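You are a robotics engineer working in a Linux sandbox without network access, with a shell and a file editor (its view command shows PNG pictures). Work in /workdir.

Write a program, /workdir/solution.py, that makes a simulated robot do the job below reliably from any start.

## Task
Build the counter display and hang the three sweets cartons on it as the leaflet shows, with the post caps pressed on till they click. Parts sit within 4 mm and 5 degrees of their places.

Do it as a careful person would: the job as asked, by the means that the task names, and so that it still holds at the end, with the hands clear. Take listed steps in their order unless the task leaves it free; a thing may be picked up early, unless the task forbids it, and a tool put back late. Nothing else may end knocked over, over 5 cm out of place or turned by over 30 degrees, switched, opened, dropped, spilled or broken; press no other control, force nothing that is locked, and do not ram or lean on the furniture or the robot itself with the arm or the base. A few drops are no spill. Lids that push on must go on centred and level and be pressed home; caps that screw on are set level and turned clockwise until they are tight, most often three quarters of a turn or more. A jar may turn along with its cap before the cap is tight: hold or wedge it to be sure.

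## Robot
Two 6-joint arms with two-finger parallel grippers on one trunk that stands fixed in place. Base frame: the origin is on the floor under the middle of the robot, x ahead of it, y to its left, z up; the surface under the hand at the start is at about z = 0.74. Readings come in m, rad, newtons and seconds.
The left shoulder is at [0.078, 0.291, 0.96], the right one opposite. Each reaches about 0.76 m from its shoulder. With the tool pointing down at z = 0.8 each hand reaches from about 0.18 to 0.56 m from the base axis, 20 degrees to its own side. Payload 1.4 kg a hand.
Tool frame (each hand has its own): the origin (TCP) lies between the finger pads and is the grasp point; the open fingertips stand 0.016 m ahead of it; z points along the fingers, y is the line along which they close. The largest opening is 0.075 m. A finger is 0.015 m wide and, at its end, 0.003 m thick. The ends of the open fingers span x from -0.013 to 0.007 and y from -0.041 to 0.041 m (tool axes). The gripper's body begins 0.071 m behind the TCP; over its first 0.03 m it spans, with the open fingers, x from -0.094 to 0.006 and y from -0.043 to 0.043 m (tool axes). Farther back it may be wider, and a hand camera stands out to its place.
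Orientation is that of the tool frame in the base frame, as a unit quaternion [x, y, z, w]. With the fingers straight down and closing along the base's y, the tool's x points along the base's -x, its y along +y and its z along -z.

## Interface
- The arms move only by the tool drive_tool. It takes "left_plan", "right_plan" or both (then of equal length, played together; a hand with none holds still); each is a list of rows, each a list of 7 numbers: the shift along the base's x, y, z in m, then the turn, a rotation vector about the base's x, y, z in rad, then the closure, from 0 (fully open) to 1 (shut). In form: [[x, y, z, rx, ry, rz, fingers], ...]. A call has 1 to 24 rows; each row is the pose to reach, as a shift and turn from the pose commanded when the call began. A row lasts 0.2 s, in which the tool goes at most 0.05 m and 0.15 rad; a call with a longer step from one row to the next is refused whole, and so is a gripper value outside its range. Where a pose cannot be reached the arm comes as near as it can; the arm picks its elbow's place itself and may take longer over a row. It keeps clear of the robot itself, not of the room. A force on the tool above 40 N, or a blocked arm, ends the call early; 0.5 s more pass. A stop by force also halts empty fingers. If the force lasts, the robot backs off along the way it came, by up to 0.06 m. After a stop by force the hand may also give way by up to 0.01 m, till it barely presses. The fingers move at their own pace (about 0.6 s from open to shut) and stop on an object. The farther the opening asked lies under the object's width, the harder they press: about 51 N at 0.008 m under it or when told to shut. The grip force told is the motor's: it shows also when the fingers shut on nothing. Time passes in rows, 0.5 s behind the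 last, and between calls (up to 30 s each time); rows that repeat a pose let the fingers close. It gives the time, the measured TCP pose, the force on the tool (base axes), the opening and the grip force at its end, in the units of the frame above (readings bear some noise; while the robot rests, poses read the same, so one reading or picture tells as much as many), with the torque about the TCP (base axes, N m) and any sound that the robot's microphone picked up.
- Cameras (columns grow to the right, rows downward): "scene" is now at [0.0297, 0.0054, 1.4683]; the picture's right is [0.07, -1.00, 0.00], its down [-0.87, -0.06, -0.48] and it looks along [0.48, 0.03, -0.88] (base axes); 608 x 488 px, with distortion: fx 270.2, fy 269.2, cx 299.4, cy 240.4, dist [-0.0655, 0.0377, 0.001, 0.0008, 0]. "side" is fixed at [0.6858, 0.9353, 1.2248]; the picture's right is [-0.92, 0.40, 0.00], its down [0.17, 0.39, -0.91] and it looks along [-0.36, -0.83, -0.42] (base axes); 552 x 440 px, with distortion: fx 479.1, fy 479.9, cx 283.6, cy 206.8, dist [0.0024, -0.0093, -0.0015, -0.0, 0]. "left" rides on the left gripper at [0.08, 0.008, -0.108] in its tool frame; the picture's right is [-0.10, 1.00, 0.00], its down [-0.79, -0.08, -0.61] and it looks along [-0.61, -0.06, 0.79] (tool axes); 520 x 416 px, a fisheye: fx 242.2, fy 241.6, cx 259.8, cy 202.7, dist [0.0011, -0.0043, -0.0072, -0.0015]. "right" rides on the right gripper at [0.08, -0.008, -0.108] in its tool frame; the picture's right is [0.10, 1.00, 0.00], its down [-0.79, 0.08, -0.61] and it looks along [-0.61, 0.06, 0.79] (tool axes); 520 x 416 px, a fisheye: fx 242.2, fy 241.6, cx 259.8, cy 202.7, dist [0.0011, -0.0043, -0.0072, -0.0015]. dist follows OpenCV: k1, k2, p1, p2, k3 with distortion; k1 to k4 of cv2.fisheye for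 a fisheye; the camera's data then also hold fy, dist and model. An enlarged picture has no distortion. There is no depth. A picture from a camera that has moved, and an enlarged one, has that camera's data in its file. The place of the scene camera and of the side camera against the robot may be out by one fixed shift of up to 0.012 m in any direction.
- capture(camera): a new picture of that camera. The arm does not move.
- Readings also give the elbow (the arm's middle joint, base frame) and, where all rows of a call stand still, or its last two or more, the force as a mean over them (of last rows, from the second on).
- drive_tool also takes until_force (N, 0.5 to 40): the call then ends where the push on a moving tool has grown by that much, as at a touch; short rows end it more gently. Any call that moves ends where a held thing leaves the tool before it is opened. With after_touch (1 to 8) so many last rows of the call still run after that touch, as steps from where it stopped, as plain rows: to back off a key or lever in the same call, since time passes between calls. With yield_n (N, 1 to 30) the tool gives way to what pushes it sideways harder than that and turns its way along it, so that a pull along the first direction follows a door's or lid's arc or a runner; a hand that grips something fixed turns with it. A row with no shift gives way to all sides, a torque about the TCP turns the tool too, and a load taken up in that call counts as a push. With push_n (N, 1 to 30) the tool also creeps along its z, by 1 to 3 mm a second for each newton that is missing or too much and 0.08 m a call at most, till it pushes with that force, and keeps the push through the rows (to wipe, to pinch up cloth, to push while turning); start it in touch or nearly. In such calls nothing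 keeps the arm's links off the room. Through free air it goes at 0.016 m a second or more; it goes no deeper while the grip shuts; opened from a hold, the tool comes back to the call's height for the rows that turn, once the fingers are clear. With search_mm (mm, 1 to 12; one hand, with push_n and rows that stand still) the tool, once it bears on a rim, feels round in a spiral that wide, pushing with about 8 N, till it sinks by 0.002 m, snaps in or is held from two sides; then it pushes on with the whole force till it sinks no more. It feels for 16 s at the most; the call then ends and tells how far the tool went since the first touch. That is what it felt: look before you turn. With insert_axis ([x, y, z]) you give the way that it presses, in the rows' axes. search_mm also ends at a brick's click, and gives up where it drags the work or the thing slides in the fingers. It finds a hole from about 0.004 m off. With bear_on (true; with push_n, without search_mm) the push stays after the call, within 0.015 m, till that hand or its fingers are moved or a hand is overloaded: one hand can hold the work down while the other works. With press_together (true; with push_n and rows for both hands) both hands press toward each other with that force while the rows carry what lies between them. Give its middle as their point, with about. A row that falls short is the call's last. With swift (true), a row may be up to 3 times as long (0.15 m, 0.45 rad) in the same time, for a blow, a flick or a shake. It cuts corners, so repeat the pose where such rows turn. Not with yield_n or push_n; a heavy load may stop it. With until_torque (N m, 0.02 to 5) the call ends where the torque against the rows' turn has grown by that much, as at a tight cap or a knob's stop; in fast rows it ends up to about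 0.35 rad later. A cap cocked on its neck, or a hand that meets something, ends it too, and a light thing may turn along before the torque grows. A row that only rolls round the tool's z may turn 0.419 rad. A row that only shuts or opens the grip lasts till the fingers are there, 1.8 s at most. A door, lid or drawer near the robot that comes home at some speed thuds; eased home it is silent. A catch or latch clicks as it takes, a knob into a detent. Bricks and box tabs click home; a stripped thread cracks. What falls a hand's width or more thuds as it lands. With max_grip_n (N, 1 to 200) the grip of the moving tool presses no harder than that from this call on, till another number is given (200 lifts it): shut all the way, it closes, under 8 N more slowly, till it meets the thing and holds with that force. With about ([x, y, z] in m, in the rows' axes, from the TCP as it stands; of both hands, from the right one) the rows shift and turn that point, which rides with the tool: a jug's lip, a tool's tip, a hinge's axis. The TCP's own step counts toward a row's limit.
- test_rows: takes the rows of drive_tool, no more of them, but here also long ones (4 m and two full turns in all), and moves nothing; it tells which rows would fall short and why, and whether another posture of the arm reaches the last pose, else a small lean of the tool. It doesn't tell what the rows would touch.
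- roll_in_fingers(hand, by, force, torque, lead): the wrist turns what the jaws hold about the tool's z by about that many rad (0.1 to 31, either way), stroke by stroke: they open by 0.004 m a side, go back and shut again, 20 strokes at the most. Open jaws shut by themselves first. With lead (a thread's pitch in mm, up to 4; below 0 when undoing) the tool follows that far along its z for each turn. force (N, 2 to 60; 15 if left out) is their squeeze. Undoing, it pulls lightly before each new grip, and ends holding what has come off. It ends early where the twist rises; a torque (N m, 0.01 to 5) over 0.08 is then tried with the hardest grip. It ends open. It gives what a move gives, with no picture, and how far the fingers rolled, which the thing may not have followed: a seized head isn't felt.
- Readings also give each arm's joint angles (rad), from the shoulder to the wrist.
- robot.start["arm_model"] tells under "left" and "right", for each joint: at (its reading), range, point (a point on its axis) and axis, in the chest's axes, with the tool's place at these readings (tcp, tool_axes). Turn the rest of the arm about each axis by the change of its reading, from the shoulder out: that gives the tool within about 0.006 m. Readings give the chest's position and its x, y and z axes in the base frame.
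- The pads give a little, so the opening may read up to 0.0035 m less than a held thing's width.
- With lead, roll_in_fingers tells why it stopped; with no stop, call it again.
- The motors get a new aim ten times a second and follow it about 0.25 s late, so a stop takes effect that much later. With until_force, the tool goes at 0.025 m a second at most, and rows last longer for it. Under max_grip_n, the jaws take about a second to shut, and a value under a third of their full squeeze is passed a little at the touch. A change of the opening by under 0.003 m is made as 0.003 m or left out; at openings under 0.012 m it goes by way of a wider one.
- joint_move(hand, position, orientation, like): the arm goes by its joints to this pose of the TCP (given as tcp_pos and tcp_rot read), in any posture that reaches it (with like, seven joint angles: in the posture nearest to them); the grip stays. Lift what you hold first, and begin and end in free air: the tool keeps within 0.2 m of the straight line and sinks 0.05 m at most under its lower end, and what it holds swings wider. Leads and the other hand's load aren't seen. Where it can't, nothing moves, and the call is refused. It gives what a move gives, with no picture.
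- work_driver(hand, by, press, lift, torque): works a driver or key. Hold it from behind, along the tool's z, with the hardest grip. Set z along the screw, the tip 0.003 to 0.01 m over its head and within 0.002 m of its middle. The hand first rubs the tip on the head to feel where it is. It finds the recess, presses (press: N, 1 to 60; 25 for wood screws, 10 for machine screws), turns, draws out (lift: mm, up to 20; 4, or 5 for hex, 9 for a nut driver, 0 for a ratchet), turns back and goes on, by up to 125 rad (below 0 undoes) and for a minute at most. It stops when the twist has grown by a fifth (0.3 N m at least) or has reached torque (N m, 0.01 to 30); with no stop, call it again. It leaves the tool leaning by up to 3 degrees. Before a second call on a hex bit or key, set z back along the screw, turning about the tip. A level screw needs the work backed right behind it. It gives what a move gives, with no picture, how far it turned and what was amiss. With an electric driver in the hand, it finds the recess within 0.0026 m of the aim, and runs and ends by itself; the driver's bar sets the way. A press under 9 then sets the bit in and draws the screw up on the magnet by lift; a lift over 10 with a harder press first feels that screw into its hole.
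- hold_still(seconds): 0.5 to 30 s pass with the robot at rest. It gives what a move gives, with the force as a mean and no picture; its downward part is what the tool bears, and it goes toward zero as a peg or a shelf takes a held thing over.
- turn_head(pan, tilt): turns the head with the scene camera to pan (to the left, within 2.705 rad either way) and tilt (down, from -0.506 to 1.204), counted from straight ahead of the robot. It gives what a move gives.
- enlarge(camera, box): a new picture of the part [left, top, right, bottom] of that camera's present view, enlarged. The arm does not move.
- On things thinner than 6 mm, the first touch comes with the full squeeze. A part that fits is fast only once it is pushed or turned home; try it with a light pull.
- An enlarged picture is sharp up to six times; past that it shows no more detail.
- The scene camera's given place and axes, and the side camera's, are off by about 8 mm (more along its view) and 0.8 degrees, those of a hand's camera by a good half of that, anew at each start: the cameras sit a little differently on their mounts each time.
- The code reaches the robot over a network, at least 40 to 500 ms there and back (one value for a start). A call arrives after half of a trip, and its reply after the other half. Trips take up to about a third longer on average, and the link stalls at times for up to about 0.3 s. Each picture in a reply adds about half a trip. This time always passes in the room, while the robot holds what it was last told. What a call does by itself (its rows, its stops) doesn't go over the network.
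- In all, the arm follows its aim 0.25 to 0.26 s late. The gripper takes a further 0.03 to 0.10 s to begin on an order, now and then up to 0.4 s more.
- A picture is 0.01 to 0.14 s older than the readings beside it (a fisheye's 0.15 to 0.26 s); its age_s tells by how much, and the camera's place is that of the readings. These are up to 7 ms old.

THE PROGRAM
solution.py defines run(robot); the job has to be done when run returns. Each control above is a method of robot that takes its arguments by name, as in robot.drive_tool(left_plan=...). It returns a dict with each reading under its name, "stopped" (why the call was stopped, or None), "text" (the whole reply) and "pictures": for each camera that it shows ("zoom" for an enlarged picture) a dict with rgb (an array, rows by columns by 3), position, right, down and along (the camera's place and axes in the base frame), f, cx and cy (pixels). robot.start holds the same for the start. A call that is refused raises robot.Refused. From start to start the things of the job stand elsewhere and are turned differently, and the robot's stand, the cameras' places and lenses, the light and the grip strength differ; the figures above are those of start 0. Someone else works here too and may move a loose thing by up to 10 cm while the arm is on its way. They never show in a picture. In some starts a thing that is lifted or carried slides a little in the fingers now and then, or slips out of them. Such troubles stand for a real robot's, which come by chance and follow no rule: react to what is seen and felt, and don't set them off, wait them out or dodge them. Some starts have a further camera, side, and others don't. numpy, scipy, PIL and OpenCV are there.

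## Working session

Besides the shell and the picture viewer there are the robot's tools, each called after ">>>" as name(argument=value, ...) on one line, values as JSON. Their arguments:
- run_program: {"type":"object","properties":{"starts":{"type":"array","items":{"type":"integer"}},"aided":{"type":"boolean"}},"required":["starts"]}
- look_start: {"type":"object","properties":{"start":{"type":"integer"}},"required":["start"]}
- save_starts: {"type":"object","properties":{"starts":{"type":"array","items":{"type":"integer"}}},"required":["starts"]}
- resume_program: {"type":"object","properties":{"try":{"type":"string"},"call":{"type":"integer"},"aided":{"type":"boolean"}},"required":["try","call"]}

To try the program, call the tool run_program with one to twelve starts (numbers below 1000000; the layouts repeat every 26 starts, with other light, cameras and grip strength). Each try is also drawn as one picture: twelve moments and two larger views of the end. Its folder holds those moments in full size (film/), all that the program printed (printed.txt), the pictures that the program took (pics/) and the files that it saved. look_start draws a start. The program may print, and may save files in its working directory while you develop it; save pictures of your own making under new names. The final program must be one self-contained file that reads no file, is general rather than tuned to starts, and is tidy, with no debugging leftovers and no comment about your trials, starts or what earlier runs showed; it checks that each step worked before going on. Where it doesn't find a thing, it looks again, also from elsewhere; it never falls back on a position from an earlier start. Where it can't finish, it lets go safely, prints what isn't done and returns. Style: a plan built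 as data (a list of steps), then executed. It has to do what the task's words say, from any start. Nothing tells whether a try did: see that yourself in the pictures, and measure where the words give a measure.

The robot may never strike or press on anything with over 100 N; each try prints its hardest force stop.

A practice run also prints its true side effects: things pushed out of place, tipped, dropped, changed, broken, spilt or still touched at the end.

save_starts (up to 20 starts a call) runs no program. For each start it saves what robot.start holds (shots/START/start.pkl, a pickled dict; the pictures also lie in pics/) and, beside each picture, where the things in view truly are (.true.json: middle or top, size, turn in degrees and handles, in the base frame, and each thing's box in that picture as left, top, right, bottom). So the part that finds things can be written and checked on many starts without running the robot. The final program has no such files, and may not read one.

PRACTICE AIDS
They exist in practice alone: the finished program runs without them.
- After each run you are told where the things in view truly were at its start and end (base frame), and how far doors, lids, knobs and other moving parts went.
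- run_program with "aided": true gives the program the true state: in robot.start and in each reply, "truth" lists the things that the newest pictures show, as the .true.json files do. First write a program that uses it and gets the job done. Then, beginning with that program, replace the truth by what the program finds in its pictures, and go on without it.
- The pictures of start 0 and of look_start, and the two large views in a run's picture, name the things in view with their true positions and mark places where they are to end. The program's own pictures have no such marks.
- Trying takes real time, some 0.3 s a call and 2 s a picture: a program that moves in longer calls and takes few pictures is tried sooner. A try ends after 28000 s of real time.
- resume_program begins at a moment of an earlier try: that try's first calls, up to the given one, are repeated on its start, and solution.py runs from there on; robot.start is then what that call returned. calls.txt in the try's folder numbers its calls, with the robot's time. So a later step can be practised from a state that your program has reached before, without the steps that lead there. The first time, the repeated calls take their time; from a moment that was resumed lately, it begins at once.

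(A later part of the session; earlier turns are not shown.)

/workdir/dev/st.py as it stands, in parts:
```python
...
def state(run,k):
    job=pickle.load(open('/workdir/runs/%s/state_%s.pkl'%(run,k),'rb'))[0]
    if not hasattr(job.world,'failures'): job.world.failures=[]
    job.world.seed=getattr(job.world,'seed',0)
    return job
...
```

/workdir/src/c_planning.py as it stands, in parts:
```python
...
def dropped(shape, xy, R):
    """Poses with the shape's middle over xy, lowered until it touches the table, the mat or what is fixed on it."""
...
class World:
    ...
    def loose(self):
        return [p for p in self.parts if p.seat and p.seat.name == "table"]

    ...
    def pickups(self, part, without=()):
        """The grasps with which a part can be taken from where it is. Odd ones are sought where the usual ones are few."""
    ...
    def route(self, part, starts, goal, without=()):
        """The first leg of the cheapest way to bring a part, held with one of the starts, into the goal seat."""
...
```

```bash
cd /workdir/dev; cat st.py | cut -c1-200; cat > t40.py <<'E'
from st import *
job=state('032_start323',2);w=job.world
p=[p for p in w.parts if p.kind=='plain'][0]
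print([(q.name,(q.middle*1000).round()) for q in w.loose()])
for sgn in (1,-1):
  R=rot(Z,(72-90+90+90)*DEG)@rot(Y,sgn*90*DEG)
  for yaw in (72-90,72):
    R=rot(Z,yaw*DEG)@rot(Y,sgn*90*DEG)
    T=dropped(p.shape,np.array([[-.146,-.001]]),R[None])[0];p.lay(T)
    g=w.pickups(p);print(sgn,yaw,(p.middle*1000).round(),len(g),np.sort(g.cost)[:5].round(1),len(w.pickups(p,w.loose())), job.handler.route(p,SEATS['grooves plain']) is not None)
E
OMP_NUM_THREADS=1 python3 t40.py 2>&1 | cut -c1-250 | head -20
```

```text
import sys,pickle,time;sys.path[:0]=['/workdir/src','/workdir/dev']
from g_job import *
np.set_printoptions(precision=3,suppress=True,linewidth=160)
def state(run,k):
    job=pickle.load(open('/workdir/runs/%s/state_%s.pkl'%(run,k),'rb'))[0]
    if not hasattr(job.world,'failures'): job.world.failures=[]
    job.world.seed=getattr(job.world,'seed',0)
    return job
import glob,json
def replies(run):
    with open('/workdir/runs/%s/replies.pkl'%run,'rb') as f:
        while True:
            try: yield pickle.load(f)
            except EOFError: return
def pics(run,lo,hi):
    """{call: (camera, Picture)}"""
    want={n:p for n,c,a,r,p in replies(run) if p and lo<=n<=hi};out={}
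    files=[(f,json.load(open(f))) for f in sorted(glob.glob('/workdir/runs/%s/pics/*.json'%run)) if 'true' not in f]
    for n,p in want.items():
        (cam,d),=p.items()
        m=[f for f,j in files if f.endswith(cam+'.json') and abs(j['f']-d['f'])<.2 and abs(j['cx']-d['cx'])<.2 and np.allclose(j['position'],d['position'],atol=2e-4) and abs(j['age_s']-d['age_s'])<.00
        if m: out[n]=cam,Picture(dict(d,rgb=cv2.imread(m[0][:-4]+'png')[...,::-1].copy()))
    return out
[('red carton', array([-123., -109.,   48.])), ('yellow carton', array([ -83., -415.,   49.])), ('pink carton', array([  53., -402.,   48.])), ('cap', array([123., -93.,   8.])), ('cap', array([-157.,  272.,    8.]))]
1 -18 [-146.   -1.    3.] 36 [3.  3.  3.1 3.1 3.2] 54 True
1 72 [-146.   -1.   13.] 42 [2.5 2.5 2.6 2.6 2.7] 42 True
-1 -18 [-146.   -1.    3.] 36 [3.  3.  3.1 3.1 3.2] 54 True
-1 72 [-146.   -1.   13.] 42 [2.7 2.7 2.7 2.8 2.8] 42 True
```

```bash
cd /workdir; sed -n 1,490p src/e_finding.py | awk 'NR>=1' | cut -c1-220 | sed -n 95,490p
```

```text
    def covered(self, P, bodies, margin=1.5 * MM):
        return hidden(P, self.eye, planes_of(bodies), -margin) | hidden(P, self.eye, planes_of(self.arms), -8 * MM)

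    def gloom(self):
        """Which pixels lie in dark areas that are too broad for a cap, such as the robot's trunk or the ground."""
        def distance(inside):
            return cv2.distanceTransform(inside.astype(np.uint8), cv2.DIST_L2, 5) * pixel

        uv = (np.mgrid[:24, :24].T.reshape(-1, 2) + 0.5) * self.pic.size / 24
        pixel = cv2.resize(self.grain(self.ground(uv, 0)).reshape(24, 24).astype(np.float32) / 2, self.pic.size.tolist())
        return distance(distance(self.mask("black") > 0.6) < 21 * MM) < 23 * MM

    def plain(self, uv, bodies):
        """Which pixels look at floor on or by the mat where no known body, nor the mat's border, makes edges."""
        P, low, high = self.floor(uv), *np.array([MAT_X, MAT_Y]).T * MM
        beyond = np.maximum(low - P[:, :2], P[:, :2] - high).max(1)
        plain = (beyond < 0.06) & (np.abs(beyond + 4 * MM) > 12 * MM) & self.pic.shows(apply(inv(self.camera), P))
        plain[plain] = ~self.covered(P[plain], bodies, 3 * MM)
        return plain

    def grain(self, P):
        """The width of two pixels at these points."""
        return 2 * norm(P - self.eye, axis=1) / self.pic.focal[0]

    def colour_spots(self, part, bodies):
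        """The patches of the part's colour that no known body explains: how well their size fits, and their middles."""
        mask = ((self.mask(part.colour) > 0.6) & ~(self.gloom if part.colour == "black" else np.False_))[::2, ::2]
        if not mask.any():
            return []
        P = self.floor(np.argwhere(mask)[:, ::-1] * 2, part.colour != "black")
        rim = 5 * MM if part.colour == "black" else 0       # leaves out the strips of shadow
        low, high = np.array([TABLE_X, TABLE_Y]).T * MM
        keep = ((P[:, :2] > low) & (P[:, :2] < high)).all(1) & self.pic.shows(apply(inv(self.camera), P))
        keep &= cv2.distanceTransform(mask.astype(np.uint8), cv2.DIST_L2, 3)[mask] * self.grain(P) > rim
        keep[keep] = ~self.covered(P[keep], bodies)
        mask[mask] = keep
        _, _, stats, middles = cv2.connectedComponentsWithStats(cv2.morphologyEx(mask.astype(np.uint8), cv2.MORPH_OPEN, np.ones((2, 2))))
        if len(middles) < 2:
            return []
        size = np.sort(np.ptp(part.shape.corners, axis=0))
        P = self.ground(2 * middles[1:], size[0] / 2)
        share = stats[1:, 4] * self.grain(P) ** 2 / np.prod(size[1:] - 1.5 * rim)
        return [(min(s, 1 / s), p) for s, p in zip(share, P) if 0.12 < s < 5]

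    def edge_spots(self, part, bodies):
        """The clusters of crossing edges that no known body explains: how well their amount fits, and their middles."""
        across, down = (slope.mean(2) for slope in sharp_slopes(self.pic.smooth))
        noise = cv2.medianBlur(np.uint8(np.hypot(across, down).clip(0, 0.6) * 400), 21) / 400
        edges = cv2.Canny(*np.int16(100 * np.array([across, down]) / np.maximum(1, 11 * noise)), 20, 40, L2gradient=True) > 0
        if edges.any():
            edges[edges] = self.plain(np.argwhere(edges)[:, ::-1], bodies)
        if not edges.any():
            return []
        P, heading, found = self.floor(np.argwhere(edges)[:, ::-1]), np.exp(2j * np.arctan2(down, across)[edges]), []
        length, centres = self.grain(P).clip(0, 3 * MM) / 2, P[::max(8, len(P) // 1000)]

        def near(centre):
            return (norm(P - centre, axis=1) < 0.9 * part.shape.radius) * length

        share = np.array([w.sum() - abs(w @ heading) for w in map(near, centres)]) / part.shape.radius / 3
        for k in np.argsort(-share)[:(share > 0.15).sum()]:
            middle = np.average(P, 0, near(centres[k]))
            if not colour_tells(part, middle) and all(norm(middle - other) > part.shape.radius for _, other in found):
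                found.append((np.tanh(share[k]), middle))
        return found

    def aimed(self, middle, radius, n):
        """A small straight view of a place: the projection into it, its points at that distance, and their pixels."""
        along = unit(middle - self.eye)
        right = unit(np.cross(self.camera[:3, 1], along))
        frame, distance = pose(self.eye, np.array([right, np.cross(along, right), along]).T), norm(middle - self.eye)
        focal = n / 2 * distance / radius
        v, u = (np.mgrid[:n, :n].reshape(2, -1) - (n - 1) / 2) / focal
        P = apply(frame, np.c_[u, v, np.ones(n * n)] * distance)
        uv = self.pic.project(apply(inv(self.camera), P)).astype(np.float32).reshape(n, n, 2)
        return np.array([[focal, 0, (n - 1) / 2], [0, focal, (n - 1) / 2], [0, 0, 1]]) @ inv(frame)[:3], P, uv

    def patch(self, part, middle, bodies):
        """The projection into a small view of a place, and how each pixel's colour speaks for the part being there."""
        n = 56 if part.shape.radius < 0.1 else 96
        projection, P, uv = self.aimed(middle, 1.7 * part.shape.radius, n)
        vote = 2 * cv2.remap(self.mask(part.colour), uv, None, cv2.INTER_LINEAR).ravel() - 1
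        floor = self.floor(uv, part.colour != "black")
        front = np.where(P[:, 2:] > floor[:, 2:], P, floor)
        alike = self.covered(floor, [body for body in bodies if part.colour not in VIVID or body[0] not in DULL])
        if part.colour == "black":
            alike |= self.sample(self.gloom, P)
        valid = self.pic.shows(apply(inv(self.camera), P)) & ~self.covered(front, bodies) & ~((vote > -0.4) & alike)
        return projection, (vote * valid).reshape(n, n)


def mat_colour(pic, camera, bodies):
    P = np.stack(np.meshgrid(np.linspace(*MAT_X, 14)[1:-1], np.linspace(*MAT_Y, 30)[1:-1], 1), -1).reshape(-1, 3) * MM
    P = P[pic.shows(apply(inv(camera), P)) & ~hidden(P, camera[:3, 3], planes_of(bodies))]
    u, v = pic.project(apply(inv(camera), P)).round().astype(int).T
    return np.median(pic.rgb[v, u], axis=0) if len(P) >= 15 else None


@functools.cache
def stable_turns(shape):
    """The turns that lay a shape on each face that it can rest on."""
    hull, turns, done = ConvexHull(shape.corners), [], []
    middle = shape.points.mean(0)
    for plane in hull.equations:
        foot = middle - (plane @ np.append(middle, 1)) * plane[:3]
        if (hull.equations @ np.append(foot, 1)).max() < 1e-6 and all(plane[:3] @ d < 0.999 for d in done):
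            done.append(plane[:3])
            turns.append(Rotation.align_vectors([-Z], [plane[:3]])[0].as_matrix())
    return np.array(turns)


def outlines(shape, M, size):
    """Masks of the shape as each of the projections M draws it."""
    masks = np.zeros((len(M), *size), np.uint8)
    for hull in shape.hulls:
        corners = np.swapaxes(M[..., :3] @ hull.T + M[..., 3:], 1, 2)
        for mask, uv in zip(masks, np.ascontiguousarray(16 * corners[..., :2] / corners[..., 2:], np.int32)):
            cv2.fillConvexPoly(mask, cv2.convexHull(uv), 1, cv2.LINE_8, 4)
    return masks


def unrest(shape, xy, R, level):
    """How much higher, as a share of its size, a shape lies when turned by R than when level: it would fall back."""
    return apply(dropped(shape, xy, R) - dropped(shape, xy, level), shape.centre)[:, 2].clip(0) / shape.radius


class ColourMap:
    """The patches of a part's colour round a spot, in several views."""

    def __init__(self, shape, middle, patches):
        self.shape, self.middle, self.patches = shape, middle, patches

    def votes(self, T):
        """For each pose, how much of the colour its outline takes in, less what it covers wrongly."""
        total = sum((outlines(self.shape, projection @ T, vote.shape) * vote).sum((1, 2)) for projection, vote in self.patches)
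        return total / (1 + sum(vote.clip(0).sum() for _, vote in self.patches))

    def vote(self, T):
        return self.votes(T[None])[0]

    def poses(self):
        """The resting poses whose outlines fit best, a few for each face, with their votes."""
        shape, rng, found = self.shape, np.random.default_rng(4), []
        for face in stable_turns(shape):
            x = np.r_[self.middle[:2], 0, 0, 0] + rng.normal(size=(120, 5)) * [0.3 * shape.radius, 0.3 * shape.radius, 10, 0, 0]
            for k, spread in enumerate((1, 0.7, 0.45, 0.3, 0.2, 0)):
                level = rot(Z, x[:, 2]) @ face
                R = Rotation.from_rotvec(x[:, 3:] @ np.eye(2, 3)).as_matrix() @ level
                T = dropped(shape, x[:, :2], R)
                votes = self.votes(T) - 0.12 * norm(x[:, 3:], axis=1) - unrest(shape, x[:, :2], R, level)
                order = np.argsort(-votes)
                if k == 2 and found and votes.max() < max(v for v, _ in found) - 0.25:
                    break
                best = order[np.unique((x[order, 2] % (2 * np.pi) // (np.pi / 4)).astype(int), return_index=True)[1]]
                best = best[np.argsort(-votes[best])][:(8, 6, 4, 4, 4, 4)[k]]
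                result = list(zip(votes[best], T[best]))
                noise = rng.normal(size=(60, 5)) * [0.15 * shape.radius, 0.15 * shape.radius, 0.3, 0.3, 0.3] * spread
                noise[::2, 3:] = 0
                x = np.vstack([x[best], np.resize(x[best], (60, 5)) + noise])
            found += result
        return sorted(found, key=lambda f: -f[0])


class EdgeMap:
    """The edges round a spot in one view, for twelve headings. If wary, those that other things may make count less."""
    SIZE, SHIFT = 160, 28

    def __init__(self, shape, middle, view, bodies, wary=True):
        self.shape, self.middle, self.view, self.planes = shape, middle, view, planes_of(bodies)
        self.projection, _, uv = view.aimed(middle, 2.4 * shape.radius, self.SIZE)
        across, down = sharp_slopes(cv2.remap(view.pic.smooth, uv, None, cv2.INTER_LINEAR, borderMode=cv2.BORDER_REPLICATE))
        steps = [norm(down * np.cos(a) - across * np.sin(a), axis=2) for a in np.arange(12) * np.pi / 12]
        steps = [(step - 1.5 * steps[k - 6] - 0.08).clip(0) for k, step in enumerate(steps)]
        support = np.array([cv2.blur(cv2.dilate(step / (step + 0.25), np.ones((3, 3))), (3, 3)) for step in steps])
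        if wary:
            support = np.where(view.plain(uv.reshape(-1, 2), bodies).reshape(uv.shape[:2]), support, support.clip(0, 0.25))
        self.shifted = sliding_window_view(np.pad(support, [(0, 0)] + [(self.SHIFT,) * 2] * 2), (2 * self.SHIFT + 1,) * 2, (1, 2))

    def pixels(self, T, points):
        seen = apply(self.projection @ T, points)
        return seen[..., :2] / seen[..., 2:]

    def votes(self, T):
        """How much of the shape's edges is borne out at pose T, and at each shift from there. Edges all one way count less."""
        _, centres, halves = edge_pieces(self.view.pic, self.view.camera, [self.shape], T[None])
        uv = self.pixels(T, centres)
        along = (self.pixels(T, centres + halves) - uv) @ [1, 1j]
        support = self.shifted[((np.angle(along) * 12 / np.pi).round().astype(int) % 12, *uv.round().clip(0, self.SIZE - 1).astype(int).T[::-1])]
        total, *bias = np.tensordot(np.abs(along) * [np.ones(len(uv)), np.cos(2 * np.angle(along)), np.sin(2 * np.angle(along))], support, 1)
        return (total - 0.4 * np.hypot(*bias)) / (0.85 * np.abs(along).sum() + 20)

    def vote(self, T):
        return self.votes(T)[self.SHIFT, self.SHIFT]

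    def poses(self):
        """The resting poses whose edges fit best, with their votes."""
        shape, eye, found = self.shape, self.view.eye, []
        R = (rot(Z, np.arange(0, 360, 8) * DEG)[:, None] @ stable_turns(shape)).reshape(-1, 3, 3)
        for T in dropped(shape, np.tile(self.middle[:2], (len(R), 1)), R):
            votes = self.votes(T)
            if votes.max() > 0.2:
                uv = self.pixels(T, shape.centre) + np.unravel_index(votes.argmax(), votes.shape)[::-1] - self.SHIFT
                ray = np.linalg.solve(self.projection[:, :3], [*uv, 1])
                for _ in range(2):
                    T = dropped(shape, (eye + ray * (apply(T, shape.centre) - eye)[2] / ray[2])[None, :2], T[:3, :3])[0]
                found += [(votes.max(), T)] * int(gap(shape, T[None], self.planes)[0] > -4 * MM)
        return sorted(found, key=lambda f: -f[0])


def fit_part(part, T, views, bodies, spread):
    """Fits the part's edges, starting from pose T, with this spread in the kit's axes. Gives the pose and its match."""
    bodies = bodies + views[-1].arms
    shapes, poses = [part.shape] + [shape.bare() for shape, _ in bodies], [place for _, place in bodies]
    centre = pose(apply(T, part.shape.centre))

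    def place(x):
        return [v.camera for v in views], np.array([centre @ twist(x) @ inv(centre) @ T] + poses)

    fit = fit_edges([v.pic for v in views], shapes, place, np.diag(spread**2), slack=0.0005)
    return place(fit.x)[1][0], fit.quality(0)


def levelled(shape, R):
    """The turn nearest to R in which the shape rests on a face."""
    downs = -stable_turns(shape)[:, 2] @ R.T
    return Rotation.align_vectors([-Z], [downs[downs[:, 2].argmin()]])[0].as_matrix() @ R


def best_views(views, middle, merit):
    """Up to three views of a spot from different places, those with most merit and detail."""
    views = [v for v in views if v.pic.shows(apply(inv(v.camera), middle[None]))[0]]
    views.sort(key=lambda v: -merit(v) * np.sqrt(v.pic.focal[0] / norm(v.eye - middle)))
    return [v for k, v in enumerate(views) if all(norm(v.eye - other.eye) > 0.03 for other in views[:k])][:3]


def tint(part, T, views, bodies):
    """How much of what the views show of a part at pose T has its colour, if that is a vivid one."""
    P = apply(T, part.shape.points)
    found = [v.sample(v.mask(part.colour), P[v.clear(P, bodies)]) for v in views if part.colour in VIVID]
    return np.concatenate([[1], *found]).mean()


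def confirm(part, T, views, bodies):
    """How well the pictures agree with the part being at about pose T (nan if they don't show it), and its pose there."""
    P = apply(T, part.shape.points)
    shown = {v: v.clear(P, bodies) for v in views}
    views = best_views([v for v in views if shown[v].mean() > 0.25], P.mean(0), lambda v: shown[v].sum())
    if not views:
        return np.nan, T
    T, match = fit_part(part, T, views, bodies, sigmas(2.5, 2))
    DEBUG.append((1, match, 1, 0, T, views))  # DEV
    return (match - 0.15) * ramp(tint(part, T, views, bodies), 0, 0.4), T


def hollowness(T, views, bodies):
    """How strongly the views show a cap's mouth where pose T has it: inside, it is dark, and much darker than its rim."""
    x, y = np.mgrid[-11.7:12:0.78, -13.7:14:0.783].reshape(2, -1)
    outer, inner = np.maximum(np.abs(x), np.abs(y) - 2), np.minimum(np.abs(x), np.abs(y) - 2)
    P, found = apply(T, np.c_[x, y, 0 * x] * MM), []
    for view in best_views(views, T[:3, 3], lambda view: view.clear(P, bodies).mean() ** 4):
        facing, clear = -T[:3, 2] @ unit(view.eye - T[:3, 3]), view.clear(P, bodies)
        if facing > 0.25 and clear.mean() > 0.8 and view.grain(P)[0] < 1.4 * MM:
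            light = view.sample(view.colours[2], P)
            rim, dark = np.percentile(light[clear & (outer > 10.6) & (inner < 9.5)], 30), np.percentile(light[clear & (outer < 9.5)], 15)
            found.append(np.clip(rim - 2 * dark - 2.7, -0.5 if facing > 0.9 else -1, 1))
    return sum(found)


def lettering(T, views, bodies):
    """Where the sign's face is red, on a grid, if the sign is at pose T; nan where no view shows it. Both faces read alike."""
    y, z = np.mgrid[-100:101:2.5, 5:46:2.5].reshape(2, -1)
    total, weight = np.zeros((2, len(y)))
    for view in views:
        facing = unit(apply(inv(T), view.eye))[0]
        P = apply(T, np.c_[np.sign(facing) * np.c_[3 + 0 * y, y], z] * MM)
        detail = view.clear(P, bodies) * (abs(facing) / view.grain(P)) ** 2 * (view.grain(P) < 0.02 * abs(facing))
        total, weight = total + detail * view.sample(view.mask("red"), P), weight + detail
    return total / np.where(weight > 0, weight, np.nan)


def likeness(a, b):
    both = np.isfinite(a + b)
    return np.corrcoef(a[both], b[both])[0, 1] if both.sum() > 200 and a[both].std() * b[both].std() > 0 else 0


def slot_shift(T, views, bodies):
    """The shift by whole slots with which a post lies farther along than pose T has it. Its edges hardly tell."""
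    most = 4
    heights = FIRST_SLOT + SLOT_PITCH * np.arange(-most, SLOTS + most)
    seen = np.zeros(len(heights))
    for view in views:
        eye = apply(inv(T), view.eye)
        P = apply(T, np.array([(10 * np.sign(eye[0]), y, z) for z in heights for y in (-6.5, 0, 6.5)]) * MM)
        left, slot, right = view.sample(view.colours[2], P).reshape(-1, 3).T
        face, facing = np.minimum(left, right), abs(eye[0]) / norm(P[1::3] - view.eye, axis=1)
        clear = view.clear(P, bodies).reshape(-1, 3).all(1) & (view.grain(P[1::3]) < 6 * MM * facing)
        dark = clear & (face - slot > 0.35) & (np.abs(left - right) < 0.4)
        if dark.sum() > 1:
            seen += np.where(dark, 1, -1 * (clear & (face - slot < 0.08) & (face > np.median(face[dark]) - 1.3)))
    shifts = np.arange(-most, most + 1)
    return at(z=SLOT_PITCH * shifts[(sliding_window_view(seen, SLOTS).sum(1) - 0.2 * np.abs(shifts)).argmax()])


LOOKS_ALIKE = {"post": turn(Z, 90), "notched": half_turn(Y, 42.5)}


def distinct(part, poses):
    """The best few of the voted poses that differ from one another."""
    found = []
    for vote, T in poses:
        if vote > max(0.2, poses[0][0] - 0.3) and len(found) < 10 and not any(same_pose(part, T, other, 0.006, 0.4) for other in found):
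            found.append(T)
    return found


def identify(part, middle, views, bodies):
    """How well the pictures agree with the part lying at a spot, and its pose there."""
    shape, by_colour = part.shape, colour_tells(part, middle)
    patch = functools.cache(lambda view: view.patch(part, middle, bodies))
    cloud = middle + np.mgrid[-2:3, -2:3, 0:2].reshape(3, -1).T * shape.radius / 3
    views = best_views(views, middle, lambda view: patch(view)[1].clip(0).sum() if by_colour else view.clear(cloud, bodies).sum() ** 2)
    if not views:
        return 0, None
    clues = ColourMap(shape, middle, [patch(view) for view in views]) if by_colour else EdgeMap(shape, middle, views[0], bodies)

    def judge(T, loose):
        T, match = fit_part(part, T, views, bodies, sigmas(2, 6) if loose else sigmas((3, 3, 0.5), (0.7, 0.7, 6)))
        vote = clues.vote(T)
        level = levelled(shape, T[:3, :3])
        wobble = unrest(shape, apply(T, shape.centre)[None, :2], T[:3, :3], level)[0]
        tilted = norm(level[2] - T[2, :3]) * shape.radius > 2.5 * MM
        same_face = part.pose is not None and max((T @ same)[2, :3] @ part.pose[2, :3] for same in SAME[part.kind]) > 0.8
        odds = ((0.9 if tilted else 0.75) if loose else 1) * (1.25 if same_face else 1) * max(1 - 2 * wobble, 0.5)
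        DEBUG.append((odds * match * np.sqrt(max(vote, 0)), match, vote, (wobble, 0.9 if loose else 1), T, views))  # DEV
        return odds * match**2 * np.sqrt(max(vote, 0)), match * vote, T

    def best_from(starts):
        flat = [judge(dropped(shape, apply(T, shape.centre)[None, :2], levelled(shape, T[:3, :3]))[0], False) for T in starts]
        tilted = sorted((judge(T, True) for T in starts), key=lambda f: -f[0])
        return max([(0, 0, None), *flat, *tilted, *(judge(T, True) for *_, T in tilted[:2])], key=lambda f: f[0])

    best = best_from(distinct(part, clues.poses()) + ([] if part.pose is None else [part.pose]))
    if by_colour and part.colour == "black" and 0.1 < best[1] < 0.35:       # shadows may have misled
        edges = EdgeMap(shape, apply(best[2], shape.centre), views[0], bodies, wary=False)
        best = max(best, best_from(distinct(part, edges.poses())), key=lambda f: f[0])
    if part.kind in LOOKS_ALIKE and best[1]:
        best = max(best, best_from([best[2] @ LOOKS_ALIKE[part.kind]]), key=lambda f: f[0])
    _, score, T = best
    return score, T @ slot_shift(T, views, bodies) if score and part.kind == "post" else T


DEBUG = []  # DEV


def on_edge(part, views, bodies):
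    """Scores and poses for a panel that has fallen straight down and stayed upright. In the shade, only its edges tell."""
    if part.kind not in RACKS or part.last is None:
        return
    R = rot(Z, np.arctan2(-part.last[0, 1], part.last[1, 1]))
    spots = part.last[:3, 3] + np.mgrid[-60:61:12, -35:36:35, :1].reshape(3, -1).T * MM @ R.T
    starts = dropped(part.shape, spots[:, :2], np.tile(R, (len(spots), 1, 1)))
    planes = planes_of(bodies)
    bodies = [(shape if shape is FOOT else shape.grown(2.5 * MM), T) for shape, T in bodies]       # so that their edges don't count
    for T in starts[gap(part.shape, starts, planes) > -2.5 * MM]:
        shown = {view: view.clear(apply(T, part.shape.points), bodies).mean() for view in views}
        if good := best_views([view for view in views if shown[view] > 0.15], apply(T, part.shape.centre), shown.get):
            T = fit_part(part, T, good, bodies, sigmas((6, 12, 0.5), (0.3, 4, 3)) if abs(R[0, 0]) > 0.7 else sigmas((12, 6, 0.5), (4, 0.3, 3)))[0]
            T, match = fit_part(part, T, good, bodies, sigmas(2, 2))
            DEBUG.append((match, match, 1, 0, T, good))  # DEV
            yield (match - 0.25) * ramp(max(shown.values()), 0.1, 0.3) * (gap(part.shape, T[None], planes)[0] > -2 * MM), T


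def search(part, views, bodies):
    """How well the pictures agree with the likeliest pose of a part that may lie anywhere, and that pose."""
    def likeliest(spots, count):
        spots.sort(key=lambda s: -s[0])
        return [p for k, (_, p) in enumerate(spots) if all(norm(p - q) > 0.6 * part.shape.radius for _, q in spots[:k])][:count]

    def middles():
        if part.colour in COLOURS:
            yield from likeliest([s for v in views for s in v.colour_spots(part, bodies)], 8)
        if part.last is not None:
            yield np.append(part.last[:2, 3], 0.01)
        if part.colour in ("metal", "black"):
            yield from likeliest([s for v in views for s in v.edge_spots(part, bodies)], 8 if part.colour == "metal" else 4)

    best = (0, None)
    for middle in middles():
        score, T = identify(part, middle, views, bodies)
        score *= 0.7 ** sum(norm(middle - spot) < part.shape.radius for spot in part.missed)
        score *= 1 if part.last is None else 0.6 + 0.4 * ramp(norm(middle[:2] - part.last[:2, 3]), 0.4, 0.25)
        best = max(best, (score, T), key=lambda f: f[0])
        if best[0] > 0.3:
            return best
    return max([best, *on_edge(part, views, bodies)], key=lambda f: f[0])
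```

```bash
cd /workdir; grep -v "miss\|MEM" runs/032_start312/trace.txt | sed -n '/STATE 13 /,$p' | cut -c1-250 | head -60
```

```text
[463 746/1285] STATE 13 call 463
[464 746/1287] leg yellow carton 2.5 left at [11.0, 0.0, 43.0] z [-0.64, 0.0, -0.77] w52 -> peg 1 [-12.0, 0.0, 76.0]
[468 753/1297] look092 l m0.55/63 cam[-0.0 0.5 -0.6 0.1 0.1 0.0]
[468 753/1301] found yellow carton [-190.0, -327.0, 48.0] ERR[-0.2, 0.0, 0.3] yaw-1 tilt 0/0 v0.71 m0.64(t0) v0.71 m0.64(t0) v0.71 m0.64(t0)
[469 759/1306]    drive left 7 {'until_force': 12} F [-0.3, 0.9, 0.4] w 0.0653 0.0 
[471 763/1309]    drive left 1 {'max_grip_n': 12.0} F [-0.8, -0.7, 0.2] w 0.0512 11.6 
[474 764/1315] look094 l m0.67/148 cam[-0.8 -0.4 0.5 0.1 -0.1 -0.0] | carton q0.65 d[0.3 1.0 2.3 0.1 0.2 0.2] ERR[-0.3, -0.5, 0.5] yaw1 tilt 0/1
[474 764/1315] leg yellow carton 1.1 left at [11.0, -1.0, 41.0] z [-0.64, 0.0, -0.77] w52 -> peg 1 [-12.0, 0.0, 76.0]
[477 770/1327] look095 l m0.63/374 cam[-0.6 -0.2 -0.5 0.0 -0.3 0.1] | carton q0.71 d[-0.2 0.1 -0.0 -0.1 -0.1 0.0] ERR[0.8, 0.0, 0.1] yaw0 tilt 1/1 | hook q0.32 d[-0.3 0.4 -0.4 0.2 -0.1 -0.3] ERR[2.1, 0.0, -0.2] yaw-0 tilt 0/2
[479 776/1334]    drive left 8 {'until_force': 6} F [0.5, -0.3, -0.4] w 0.0512 11.4 
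[481 778/1337]    drive left 2 {'until_force': 10} F [-0.6, -0.1, -0.1] w 0.0512 11.7 
[481 778/1337] entered 2.0 short 0
[485 782/1346] look096 l m0.59/473 cam[-0.0 0.1 0.7 0.1 -0.1 0.0] | carton q0.67 d[-1.7 0.2 -0.3 0.5 0.4 0.1] ERR[0.1, -0.7, -0.6] yaw-0 tilt 0/1
[485 782/1346] sits yellow carton [-1.7  0.3 -0.3  0.5  0.4  0.1]
[485 782/1346] STATE 14 call 485
[486 782/1348] leg pink carton 6.9 right at [-4.0, 0.0, 43.0] z [0.5, 0.0, -0.87] w52 -> table [-87.0, -203.0, 0.0]
[491 792/1360] look097 r m0.70/88 cam[-0.0 -0.2 0.4 -0.0 -0.0 0.1]
[491 792/1363] found pink carton [-150.0, -443.0, 48.0] ERR[-0.1, 0.0, 0.3] yaw-0 tilt 0/0 v0.89 m0.61(t0) v0.89 m0.61(t0) v0.88 m0.60(t0)
[492 799/1367]    drive right 7 {'until_force': 12} F [0.8, -1.1, 0.6] w 0.0646 0.0 
[495 803/1371]    drive right 1 {'max_grip_n': 12.0} F [0.0, -0.8, 0.1] w 0.0512 13.2 
[499 805/1379] look099 r m0.64/373 cam[-0.2 -0.8 0.8 -0.1 -0.0 0.0] | carton q0.61 d[0.5 -0.7 -0.1 -0.2 -0.3 -0.1] ERR[-0.3, -0.0, 0.1] yaw-0 tilt 0/0
[499 805/1379] leg pink carton 6.9 right at [-4.0, 0.0, 43.0] z [0.5, 0.0, -0.87] w52 -> table [-87.0, -203.0, 0.0]
[503 818/1395]    drive right 4 {'until_force': 10} F [-1.2, -1.2, 0.2] w 0.0509 13.5 
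[503 818/1395] entered -0.0 short 0
[507 822/1403] look100 r m0.58/186 cam[0.3 -0.6 0.3 -0.2 -0.2 0.0]
[507 822/1404] found pink carton [-86.0, -202.0, 48.0] ERR[-0.3, -1.0, 0.3] yaw-0 tilt 0/0 v0.88 m0.63(t0) v0.87 m0.63(t0) v0.87 m0.63(t0)
[507 822/1404] leg pink carton 2.6 left at [-11.0, 0.0, 43.0] z [0.64, 0.0, -0.77] w52 -> peg 2 [-12.0, -70.0, 76.0]
[514 840/1422] look102 l m0.52/245 cam[0.2 0.8 0.3 0.1 0.1 -0.0]
[514 840/1425] found pink carton [-86.0, -202.0, 48.0] ERR[0.0, -0.9, -0.1] yaw-0 tilt 0/0 v0.83 m0.68(t0) v0.83 m0.68(t0) v0.81 m0.65(t0)
[515 846/1429]    drive left 7 {'until_force': 12} F [0.8, -0.5, -0.9] w 0.0653 0.0 
[516 848/1431]    drive left 1 {'max_grip_n': 12.0} F [-0.6, 0.4, 0.6] w 0.0512 12.8 
[519 850/1436] look104 l m0.62/301 cam[0.5 -0.3 0.4 0.1 0.1 -0.0] | carton q0.69 d[-0.6 -1.0 1.6 -0.3 -0.1 0.6] ERR[0.6, -1.3, -0.3] yaw0 tilt 0/0
[519 850/1437] leg pink carton 2.6 left at [-11.0, 0.0, 43.0] z [0.64, 0.0, -0.77] w52 -> peg 2 [-12.0, -70.0, 76.0]
[522 855/1446] look105 l m0.63/402 cam[-0.7 -0.0 -0.3 0.1 -0.2 0.1] | carton q0.69 d[-0.0 -0.1 0.1 0.1 -0.1 0.1] ERR[1.2, -0.2, -0.1] yaw0 tilt 0/0 | hook q0.51 d[-0.3 0.0 -0.4 0.0 -0.2 -0.0] ERR[2.7, -0.1, -0.5] yaw-0 tilt 0/2
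[524 861/1453]    drive left 8 {'until_force': 6} F [0.1, 0.0, -0.5] w 0.0512 13.1 
[528 866/1465]    drive left 2 {'until_force': 10} F [-0.4, -0.7, 0.1] w 0.0512 13.2 
[528 866/1465] entered 1.1 short 0
[532 869/1474] look106 l m0.50/500 cam[0.1 0.2 0.2 0.1 -0.0 0.1] | carton q0.64 d[-3.2 0.3 0.1 0.2 -1.3 -0.3] ERR[0.0, -0.7, -0.5] yaw-0 tilt 1/2
[532 869/1474] sits pink carton [-3.2  0.3  0.   0.2 -1.3 -0.3]
[535 878/1482] found sign [26.0, -1.0, 223.0] ERR[4.7, -0.6, -1.7] yaw-0 tilt 1/1 v1.00 m0.56(t2)
[535 878/1482] found red carton [-10.0, 70.0, 123.0] ERR[1.7, -0.8, -0.2] yaw1 tilt 1/2 v1.00 m0.58(t2)
[535 878/1482] found yellow carton [-13.0, -1.0, 122.0] ERR[3.1, -1.7, -0.6] yaw33 tilt 0/2 v1.00 m0.10(t2)
[535 878/1482] TROUBLE the yellow carton is no longer in its place 
[536 878/1483] kit 0.49 0.47 [ 0.7 -0.3  0.   0.   0.   0. ]
[544 878/1492] found yellow carton [42.0, -3.0, 27.0] ERR[58.2, -3.7, -96.4] yaw1 tilt 109/2 v0.82 m0.40(t109) v0.75 m0.42(t176) v0.86 m0.41(t108)
[545 878/1497] leg yellow carton 15.5 right at [2.0, 27.0, 1.0] z [-0.2, -0.72, 0.67] w38 -> air [-103.0, 56.0, 304.0]
[550 897/1515] look111 r m0.44/813 cam[1.8 3.4 0.0 0.2 -0.1 -0.2]
[550 897/1515] found yellow carton None  v1.00 m0.14(t109) v-10.60 m0.09(t109) v-10.84 m0.17(t104)
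[550 897/1515] TROUBLE the yellow carton is not where it was 
[553 908/1529] kit 0.54 0.54 [-0.1 -0.2  0.   0.   0.   0.1]
[561 908/1538] found yellow carton [51.0, -13.0, 27.0] ERR[45.6, -12.6, -97.2] yaw-89 tilt 90/1 v0.72 m0.59(t109) v0.72 m0.56(t0) v0.71 m0.55(t0)
[562 908/1541] TROUBLE there is no way to get at the yellow carton 
[563 908/1543] kit 0.53 0.53 [-0.1 -0.2  0.   0.   0.   0.1]
[564 908/1545] TROUBLE there is no way to get at the yellow carton 
[565 908/1547] kit 0.53 0.53 [-0.1 -0.3  0.   0.   0.   0.1]
[566 908/1549] TROUBLE there is no way to get at the yellow carton 
[567 908/1551] kit 0.53 0.53 [ 0.  -0.2  0.   0.   0.   0.1]
[568 908/1554] TROUBLE there is no way to get at the yellow carton 
[569 908/1556] kit 0.54 0.53 [-0.1 -0.2  0.   0.   0.   0.1]
[570 908/1558] TROUBLE there is no way to get at the yellow carton 
```

```bash
cd /workdir; grep -v "miss\|MEM" runs/032_start321/trace.txt | sed -n '/STATE 10 /,$p' | cut -c1-230 | head -100
```

```text
[383 618/1148] STATE 10 call 383
[384 618/1150] leg cap 7.2 right at [0.0, -2.0, 21.0] z [0.0, 0.34, -0.94] w25 -> table [-102.0, -148.0, 0.0]
[390 632/1166] look077 r m0.55/200 cam[0.9 -0.4 -0.6 -0.1 0.1 -0.1]
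[390 632/1166] found cap None  v1.00 m0.09(t1) v-3.50 m0.05(t0) v-3.72 m0.07(t2)
[390 632/1166] TROUBLE the cap is not where it was 
[392 638/1172] kit 0.53 0.53 [ 0.1  0.1  0.   0.  -0.   0. ]
[400 638/1182] way round 0.00 0.00 0.00 
[400 638/1182] found cap [-107.0, -65.0, 8.0] ERR[-0.1, -0.1, -0.4] yaw-0 tilt 0/0 v0.96 m0.65(t0) v0.97 m0.69(t4) v0.97 m0.69(t5)
[401 638/1185] leg cap 7.1 right at [1.0, 0.0, 21.0] z [-0.17, 0.0, -0.98] w29 -> table [-121.0, 54.0, 0.0]
[406 652/1197] look080 r m0.61/135 cam[0.8 0.6 0.4 -0.1 0.1 -0.2]
[406 652/1200] way round 0.00 -1.00 1.00 
[406 652/1200] found cap [-108.0, -65.0, 7.0] ERR[-0.6, -0.3, -0.6] yaw0 tilt 0/0 v0.93 m0.77(t0) v0.93 m0.77(t0) v0.95 m0.76(t0)
[407 659/1204]    drive right 7 {'until_force': 12} F [-1.6, -1.6, 1.0] w 0.0422 0.0 
[409 662/1207]    drive right 1 {'max_grip_n': 30.0} F [0.2, 0.1, -0.4] w 0.0282 31.0 
[411 668/1217] present cap
[414 668/1221] look082 r m0.67/529 cam[-0.9 0.9 -0.2 -0.2 -0.0 0.0] | cap q0.76 d[0.6 -0.5 1.2 -0.4 0.1 -0.5] ERR[0.3, -0.4, 0.2] yaw0 tilt 30/30
[414 668/1223] holds 0.77 0.76 [ 0.  0. -0.  0. -0.  0.]
[414 668/1223] way round 0.00 0.63 0.37 
[414 668/1223] leg cap 7.1 right at [1.0, 0.0, 21.0] z [-0.17, 0.0, -0.98] w29 -> table [-121.0, 54.0, 0.0]
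[417 678/1237]    drive right 4 {'until_force': 10} F [-0.7, -0.5, 1.4] w 0.0282 31.7 
[417 678/1237] entered -1.6 short 0
[422 682/1245] look083 r m0.63/117 cam[1.1 0.9 0.8 0.0 0.2 -0.2]
[422 682/1246] way round 0.00 -1.00 1.37 
[422 682/1246] found cap [-124.0, 55.0, 8.0] ERR[0.3, -0.1, -0.4] yaw0 tilt 0/0 v0.92 m0.79(t0) v0.91 m0.79(t0) v0.91 m0.78(t3)
[422 682/1246] leg cap 2.2 right at [6.0, 0.0, 19.0] z [-0.64, 0.0, -0.77] w29 -> top 1 [25.0, -120.0, 252.0]
[426 687/1254] look085 r m0.56/195 cam[0.8 0.1 0.9 -0.0 0.2 -0.0]
[426 687/1255] way round 0.00 -2.00 3.30 
[426 687/1255] found cap [-124.0, 55.0, 8.0] ERR[0.2, -0.1, -0.2] yaw-0 tilt 0/0 v0.93 m0.71(t0) v0.92 m0.71(t0) v0.93 m0.70(t0)
[427 693/1259]    drive right 6 {'until_force': 12} F [-0.5, -0.1, 0.8] w 0.0419 0.2 
[429 695/1262]    drive right 1 {'max_grip_n': 30.0} F [-0.3, -0.4, 0.0] w 0.0282 31.3 
[431 700/1271] present cap
[434 700/1275] look087 r m0.58/479 cam[0.0 0.1 0.1 -0.2 0.2 0.2] | cap q0.68 d[-2.3 -0.4 -1.0 0.2 0.9 0.1] ERR[-0.5, 0.2, 0.6] yaw-0 tilt 35/34
[434 700/1277] holds 0.74 0.74 [-0.  0.  0.  0.  0. -0.]
[434 700/1277] way round 0.00 -1.71 3.01 
[434 700/1277] leg cap 0.7 right at [8.0, 1.0, 20.0] z [-0.63, -0.0, -0.78] w29 -> top 1 [25.0, -120.0, 252.0]
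[438 708/1290] look088 r m0.59/541 cam[-1.3 0.3 -0.5 -0.1 0.0 0.0] | cap q0.75 d[0.9 -0.1 0.2 0.0 -0.6 0.0] ERR[-0.7, -0.4, 0.7] yaw-0 tilt 1/1 | post q0.58 d[-0.4 -0.0 0.1 -0.1 0.2 -0.4] ERR[-0.1, 0.1, 0.1] yaw1 tilt 0/0
[438 708/1290] holds 0.77 0.77 [ 1.  0. -0.  0. -0.  0.]
[442 715/1299] probe 6.8
[443 716/1302]    drive right 2 {'until_force': 10} F [0.5, -0.3, 2.1] w 0.0278 31.4 
[443 716/1302] entered 1.2 short 0
[448 719/1311] look089 r m0.61/493 cam[-1.0 -0.1 0.2 -0.0 0.0 0.0] | cap q0.70 d[-0.5 -0.1 1.2 -0.1 -0.1 -1.2] ERR[-0.3, 0.0, -0.0] yaw1 tilt 0/0
[448 719/1311] sits cap [-0.5 -0.1  1.2 -0.1 -0.1 -1.2]
[448 719/1311] STATE 11 call 448
[448 719/1311] press right [ 0.26  0.22 -0.94] [0.05 0.97 0.24] 0.71
[452 725/1319] look090 r m0.62/573 cam[-1.6 -1.1 -0.2 -0.0 0.1 -0.2] | cap q0.76 d[0.0 -0.2 -0.2 0.2 -0.2 -0.1] ERR[-0.3, -0.2, -0.2] yaw0 tilt 0/0
[455 732/1326] cap 7 [ -1.8  -2.   -1.4 -13.3  11.3  -3.1] [-2.2, -1.0, 5.5]
[456 733/1329] cap 13 [ -2.3  -3.8  -3.  -19.4  13.8  -9.9] [0.4, -0.5, 12.1]
[457 734/1331] cap 17 [ -2.9  -6.2  -4.4 -22.6  17.9 -12.6] [1.1, 0.6, 17.3]
[458 736/1334] cap 21 [ -4.8  -5.2  -6.  -23.6  29.5  -8. ] [-0.7, 0.1, 17.7]
[459 737/1337]    drive right 3 {} F [-2.2, -1.0, -1.5] w 0.0 11.2  heard: snap
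[463 739/1344] look091 r m0.62/567 cam[-1.0 -1.0 -0.3 0.0 0.1 -0.1] | cap q0.75 d[0.2 0.2 -0.1 -0.0 0.0 0.2] ERR[-0.1, 0.1, -0.3] yaw-0 tilt 0/0
[463 739/1344] TROUBLE the cap did not click 
[464 742/1346]    drive right 6 {'until_force': 8} F [-1.0, -0.5, -1.3] w 0.0 10.4  right hand out of reach, approached as far as the arm can: row 2 (row 2: joint 4 at its end (1 is at the shoulder); short by 0.011 m and 0.0 rad)
[467 747/1351] kit 0.55 0.55 [ 0.1  0.1  0.   0.  -0.   0.1]
[467 747/1351] press right [ 0.32  0.12 -0.94] [ 0.34 -0.94 -0.  ] 0.78
[471 754/1360] look092 r m0.65/468 cam[0.9 -0.7 0.2 -0.2 -0.1 -0.1] | cap q0.74 d[0.1 0.2 -0.1 -1.1 -0.4 -0.3] ERR[-0.1, 0.3, -0.4] yaw-1 tilt 1/0
[477 763/1371] cap 7 [ 0.2  1.  -0.5  3.2 -4.4  1.9] [1.3, 0.8, 9.6]
[478 765/1374] cap 13 [-1.3 -0.  -3.5  0.4 10.7  1.3] [-0.4, -0.1, 14.0]
[479 766/1376] cap 17 [-1.7 -0.  -3.5  1.7 10.2  1.6] [-1.1, 0.2, 18.3]
[480 768/1379] cap 21 [-3.7  1.2 -6.8 -3.8 21.9  5.6] [-1.4, -0.6, 17.4]
[481 769/1382] cap 25 [-4.3 -0.1 -7.7 -5.4 25.5  3.6] [-0.5, 0.0, 23.4]
[482 770/1384] cap 30 [ -5.3  -0.  -12.4  -4.9  44.3   5.4] [0.0, 0.3, 23.9]
[487 774/1394] look093 r m0.66/449 cam[0.7 -1.5 -0.5 -0.1 -0.1 -0.0] | cap q0.74 d[0.1 0.1 -0.2 -0.2 -0.1 -0.1] ERR[0.1, 0.4, -0.6] yaw-1 tilt 1/0
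[487 774/1394] TROUBLE the cap did not click 
[488 777/1396]    drive right 6 {'until_force': 8} F [-1.0, 0.1, -0.1] w 0.0 3.4  right hand out of reach, approached as far as the arm can: row 2 (row 2: joint 4 at its end (1 is at the shoulder); short by 0.01 m and 0.0 rad)
[491 784/1404] kit 0.54 0.54 [ 0.   0.1  0.   0.  -0.   0. ]
[491 784/1404] leg cap 2.1 left at [-10.0, 0.0, 7.0] z [0.98, 0.0, 0.17] w29 -> top 1 [25.0, -120.0, 252.0]
[496 793/1416] look094 l m0.62/342 cam[-1.8 1.0 -0.6 -0.2 -0.1 -0.2] | cap q0.69 d[-0.5 -0.2 0.5 1.1 -0.6 0.6] ERR[-0.5, 0.2, -0.1] yaw-0 tilt 1/0
[497 797/1419]    drive left 8 {'until_force': 12} F [-1.3, 0.3, 0.4] w 0.0422 0.2 
[500 802/1425]    drive left 1 {'max_grip_n': 30.0} F [0.4, 0.9, 0.8] w 0.0282 25.9 
[502 808/1442]    drive left 23 {} F [1.0, 0.1, -0.3] w 0.0282 30.8  heard: pop
[502 808/1442] present cap
[505 808/1448] look095 l m0.31/585 cam[0.2 -0.1 0.7 0.1 -0.1 0.1] | cap q0.58 d[3.7 0.1 6.7 -0.5 -8.7 0.2] ERR[3.6, 1.2, -3.4] yaw1 tilt 102/100
[505 808/1450] holds 0.59 0.63 [ 1. -0. -1.  1.  2.  1.]
[505 808/1450] way round 0.72 0.00 2.02 
[505 808/1450] leg cap 2.1 left at [-15.0, 0.0, 2.0] z [1.0, -0.0, 0.02] w29 -> top 1 [25.0, -120.0, 252.0]
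[508 817/1466] look096 l m0.26/192 cam[-1.1 -1.0 -1.9 0.1 -0.2 -0.0] | cap q0.33 d[0.0 -0.1 0.1 0.1 0.2 -0.1] ERR[2.6, -1.3, -0.2] yaw1 tilt 1/2 | post q0.19 d[-0.6 0.3 -0.4 0.0 -0.3 -0.1] ERR[22.9, -3.9, 0.1] yaw6 tilt 0/0
[508 817/1467] holds 0.28 0.38 [-2.  1. -1. -1. 14. -1.]
[511 822/1475] probe -3.3
[512 827/1487] probe -5.1
[513 832/1498] probe -4.4
[515 839/1513] present cap
[518 839/1517] look097 l m0.34/646 cam[-0.4 -0.1 0.4 0.1 -0.0 -0.1] | cap q0.54 d[-2.8 0.5 -1.8 -0.0 -0.7 -0.1] ERR[1.8, 0.9, -1.6] yaw1 tilt 112/112
[518 839/1519] holds 0.61 0.62 [-0.  0.  0. -0. -0.  0.]
[518 839/1519] way round -0.44 0.00 0.86 
[522 849/1536] look098 l m0.27/193 cam[-0.7 -0.6 -0.4 0.0 -0.1 -0.1] | cap q0.32 d[-0.0 0.1 -0.1 0.3 0.2 0.2] ERR[0.1, -1.4, -0.5] yaw-0 tilt 1/0 | post q0.22 d[-0.5 0.4 0.1 -0.1 -0.2 -0.0] ERR[22.9, -3.9, 0.1] yaw6 tilt 0/0
[522 849/1536] holds 0.28 0.38 [-1. -1. -1.  1.  6. -6.]
[523 852/1540] probe 1.2
[524 857/1551] probe -0.4
[525 862/1564] probe 0.3
[528 871/1580] present cap
[531 871/1584] look099 l m0.29/556 cam[-1.4 -0.6 -2.0 0.1 -0.2 -0.3] | cap q0.54 d[2.0 0.2 1.7 -0.4 -0.6 -0.1] ERR[2.3, 0.8, -0.5] yaw1 tilt 131/130
[531 871/1585] holds 0.60 0.60 [-0.  0.  0. -0. -1. -0.]
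[531 871/1586] way round 0.87 0.00 1.73 
[535 881/1603] look100 l m0.28/203 cam[-1.6 0.2 -0.7 -0.0 -0.1 -0.2] | cap q0.34 d[-0.1 -0.6 0.3 0.1 0.4 -0.1] ERR[2.9, -1.6, 0.8] yaw0 tilt 1/1 | post q0.23 d[-0.2 0.9 -0.1 -0.2 -0.1 -0.1] ERR[22.9, -3.9, 0.1] yaw6 tilt 0/0
[535 881/1603] holds 0.34 0.36 [ 2.  1.  2. -0.  1. -2.]
[537 885/1610] probe -1.8
[538 890/1623] probe -2.7
[539 895/1638] probe -2.9
[542 903/1653] present cap
```

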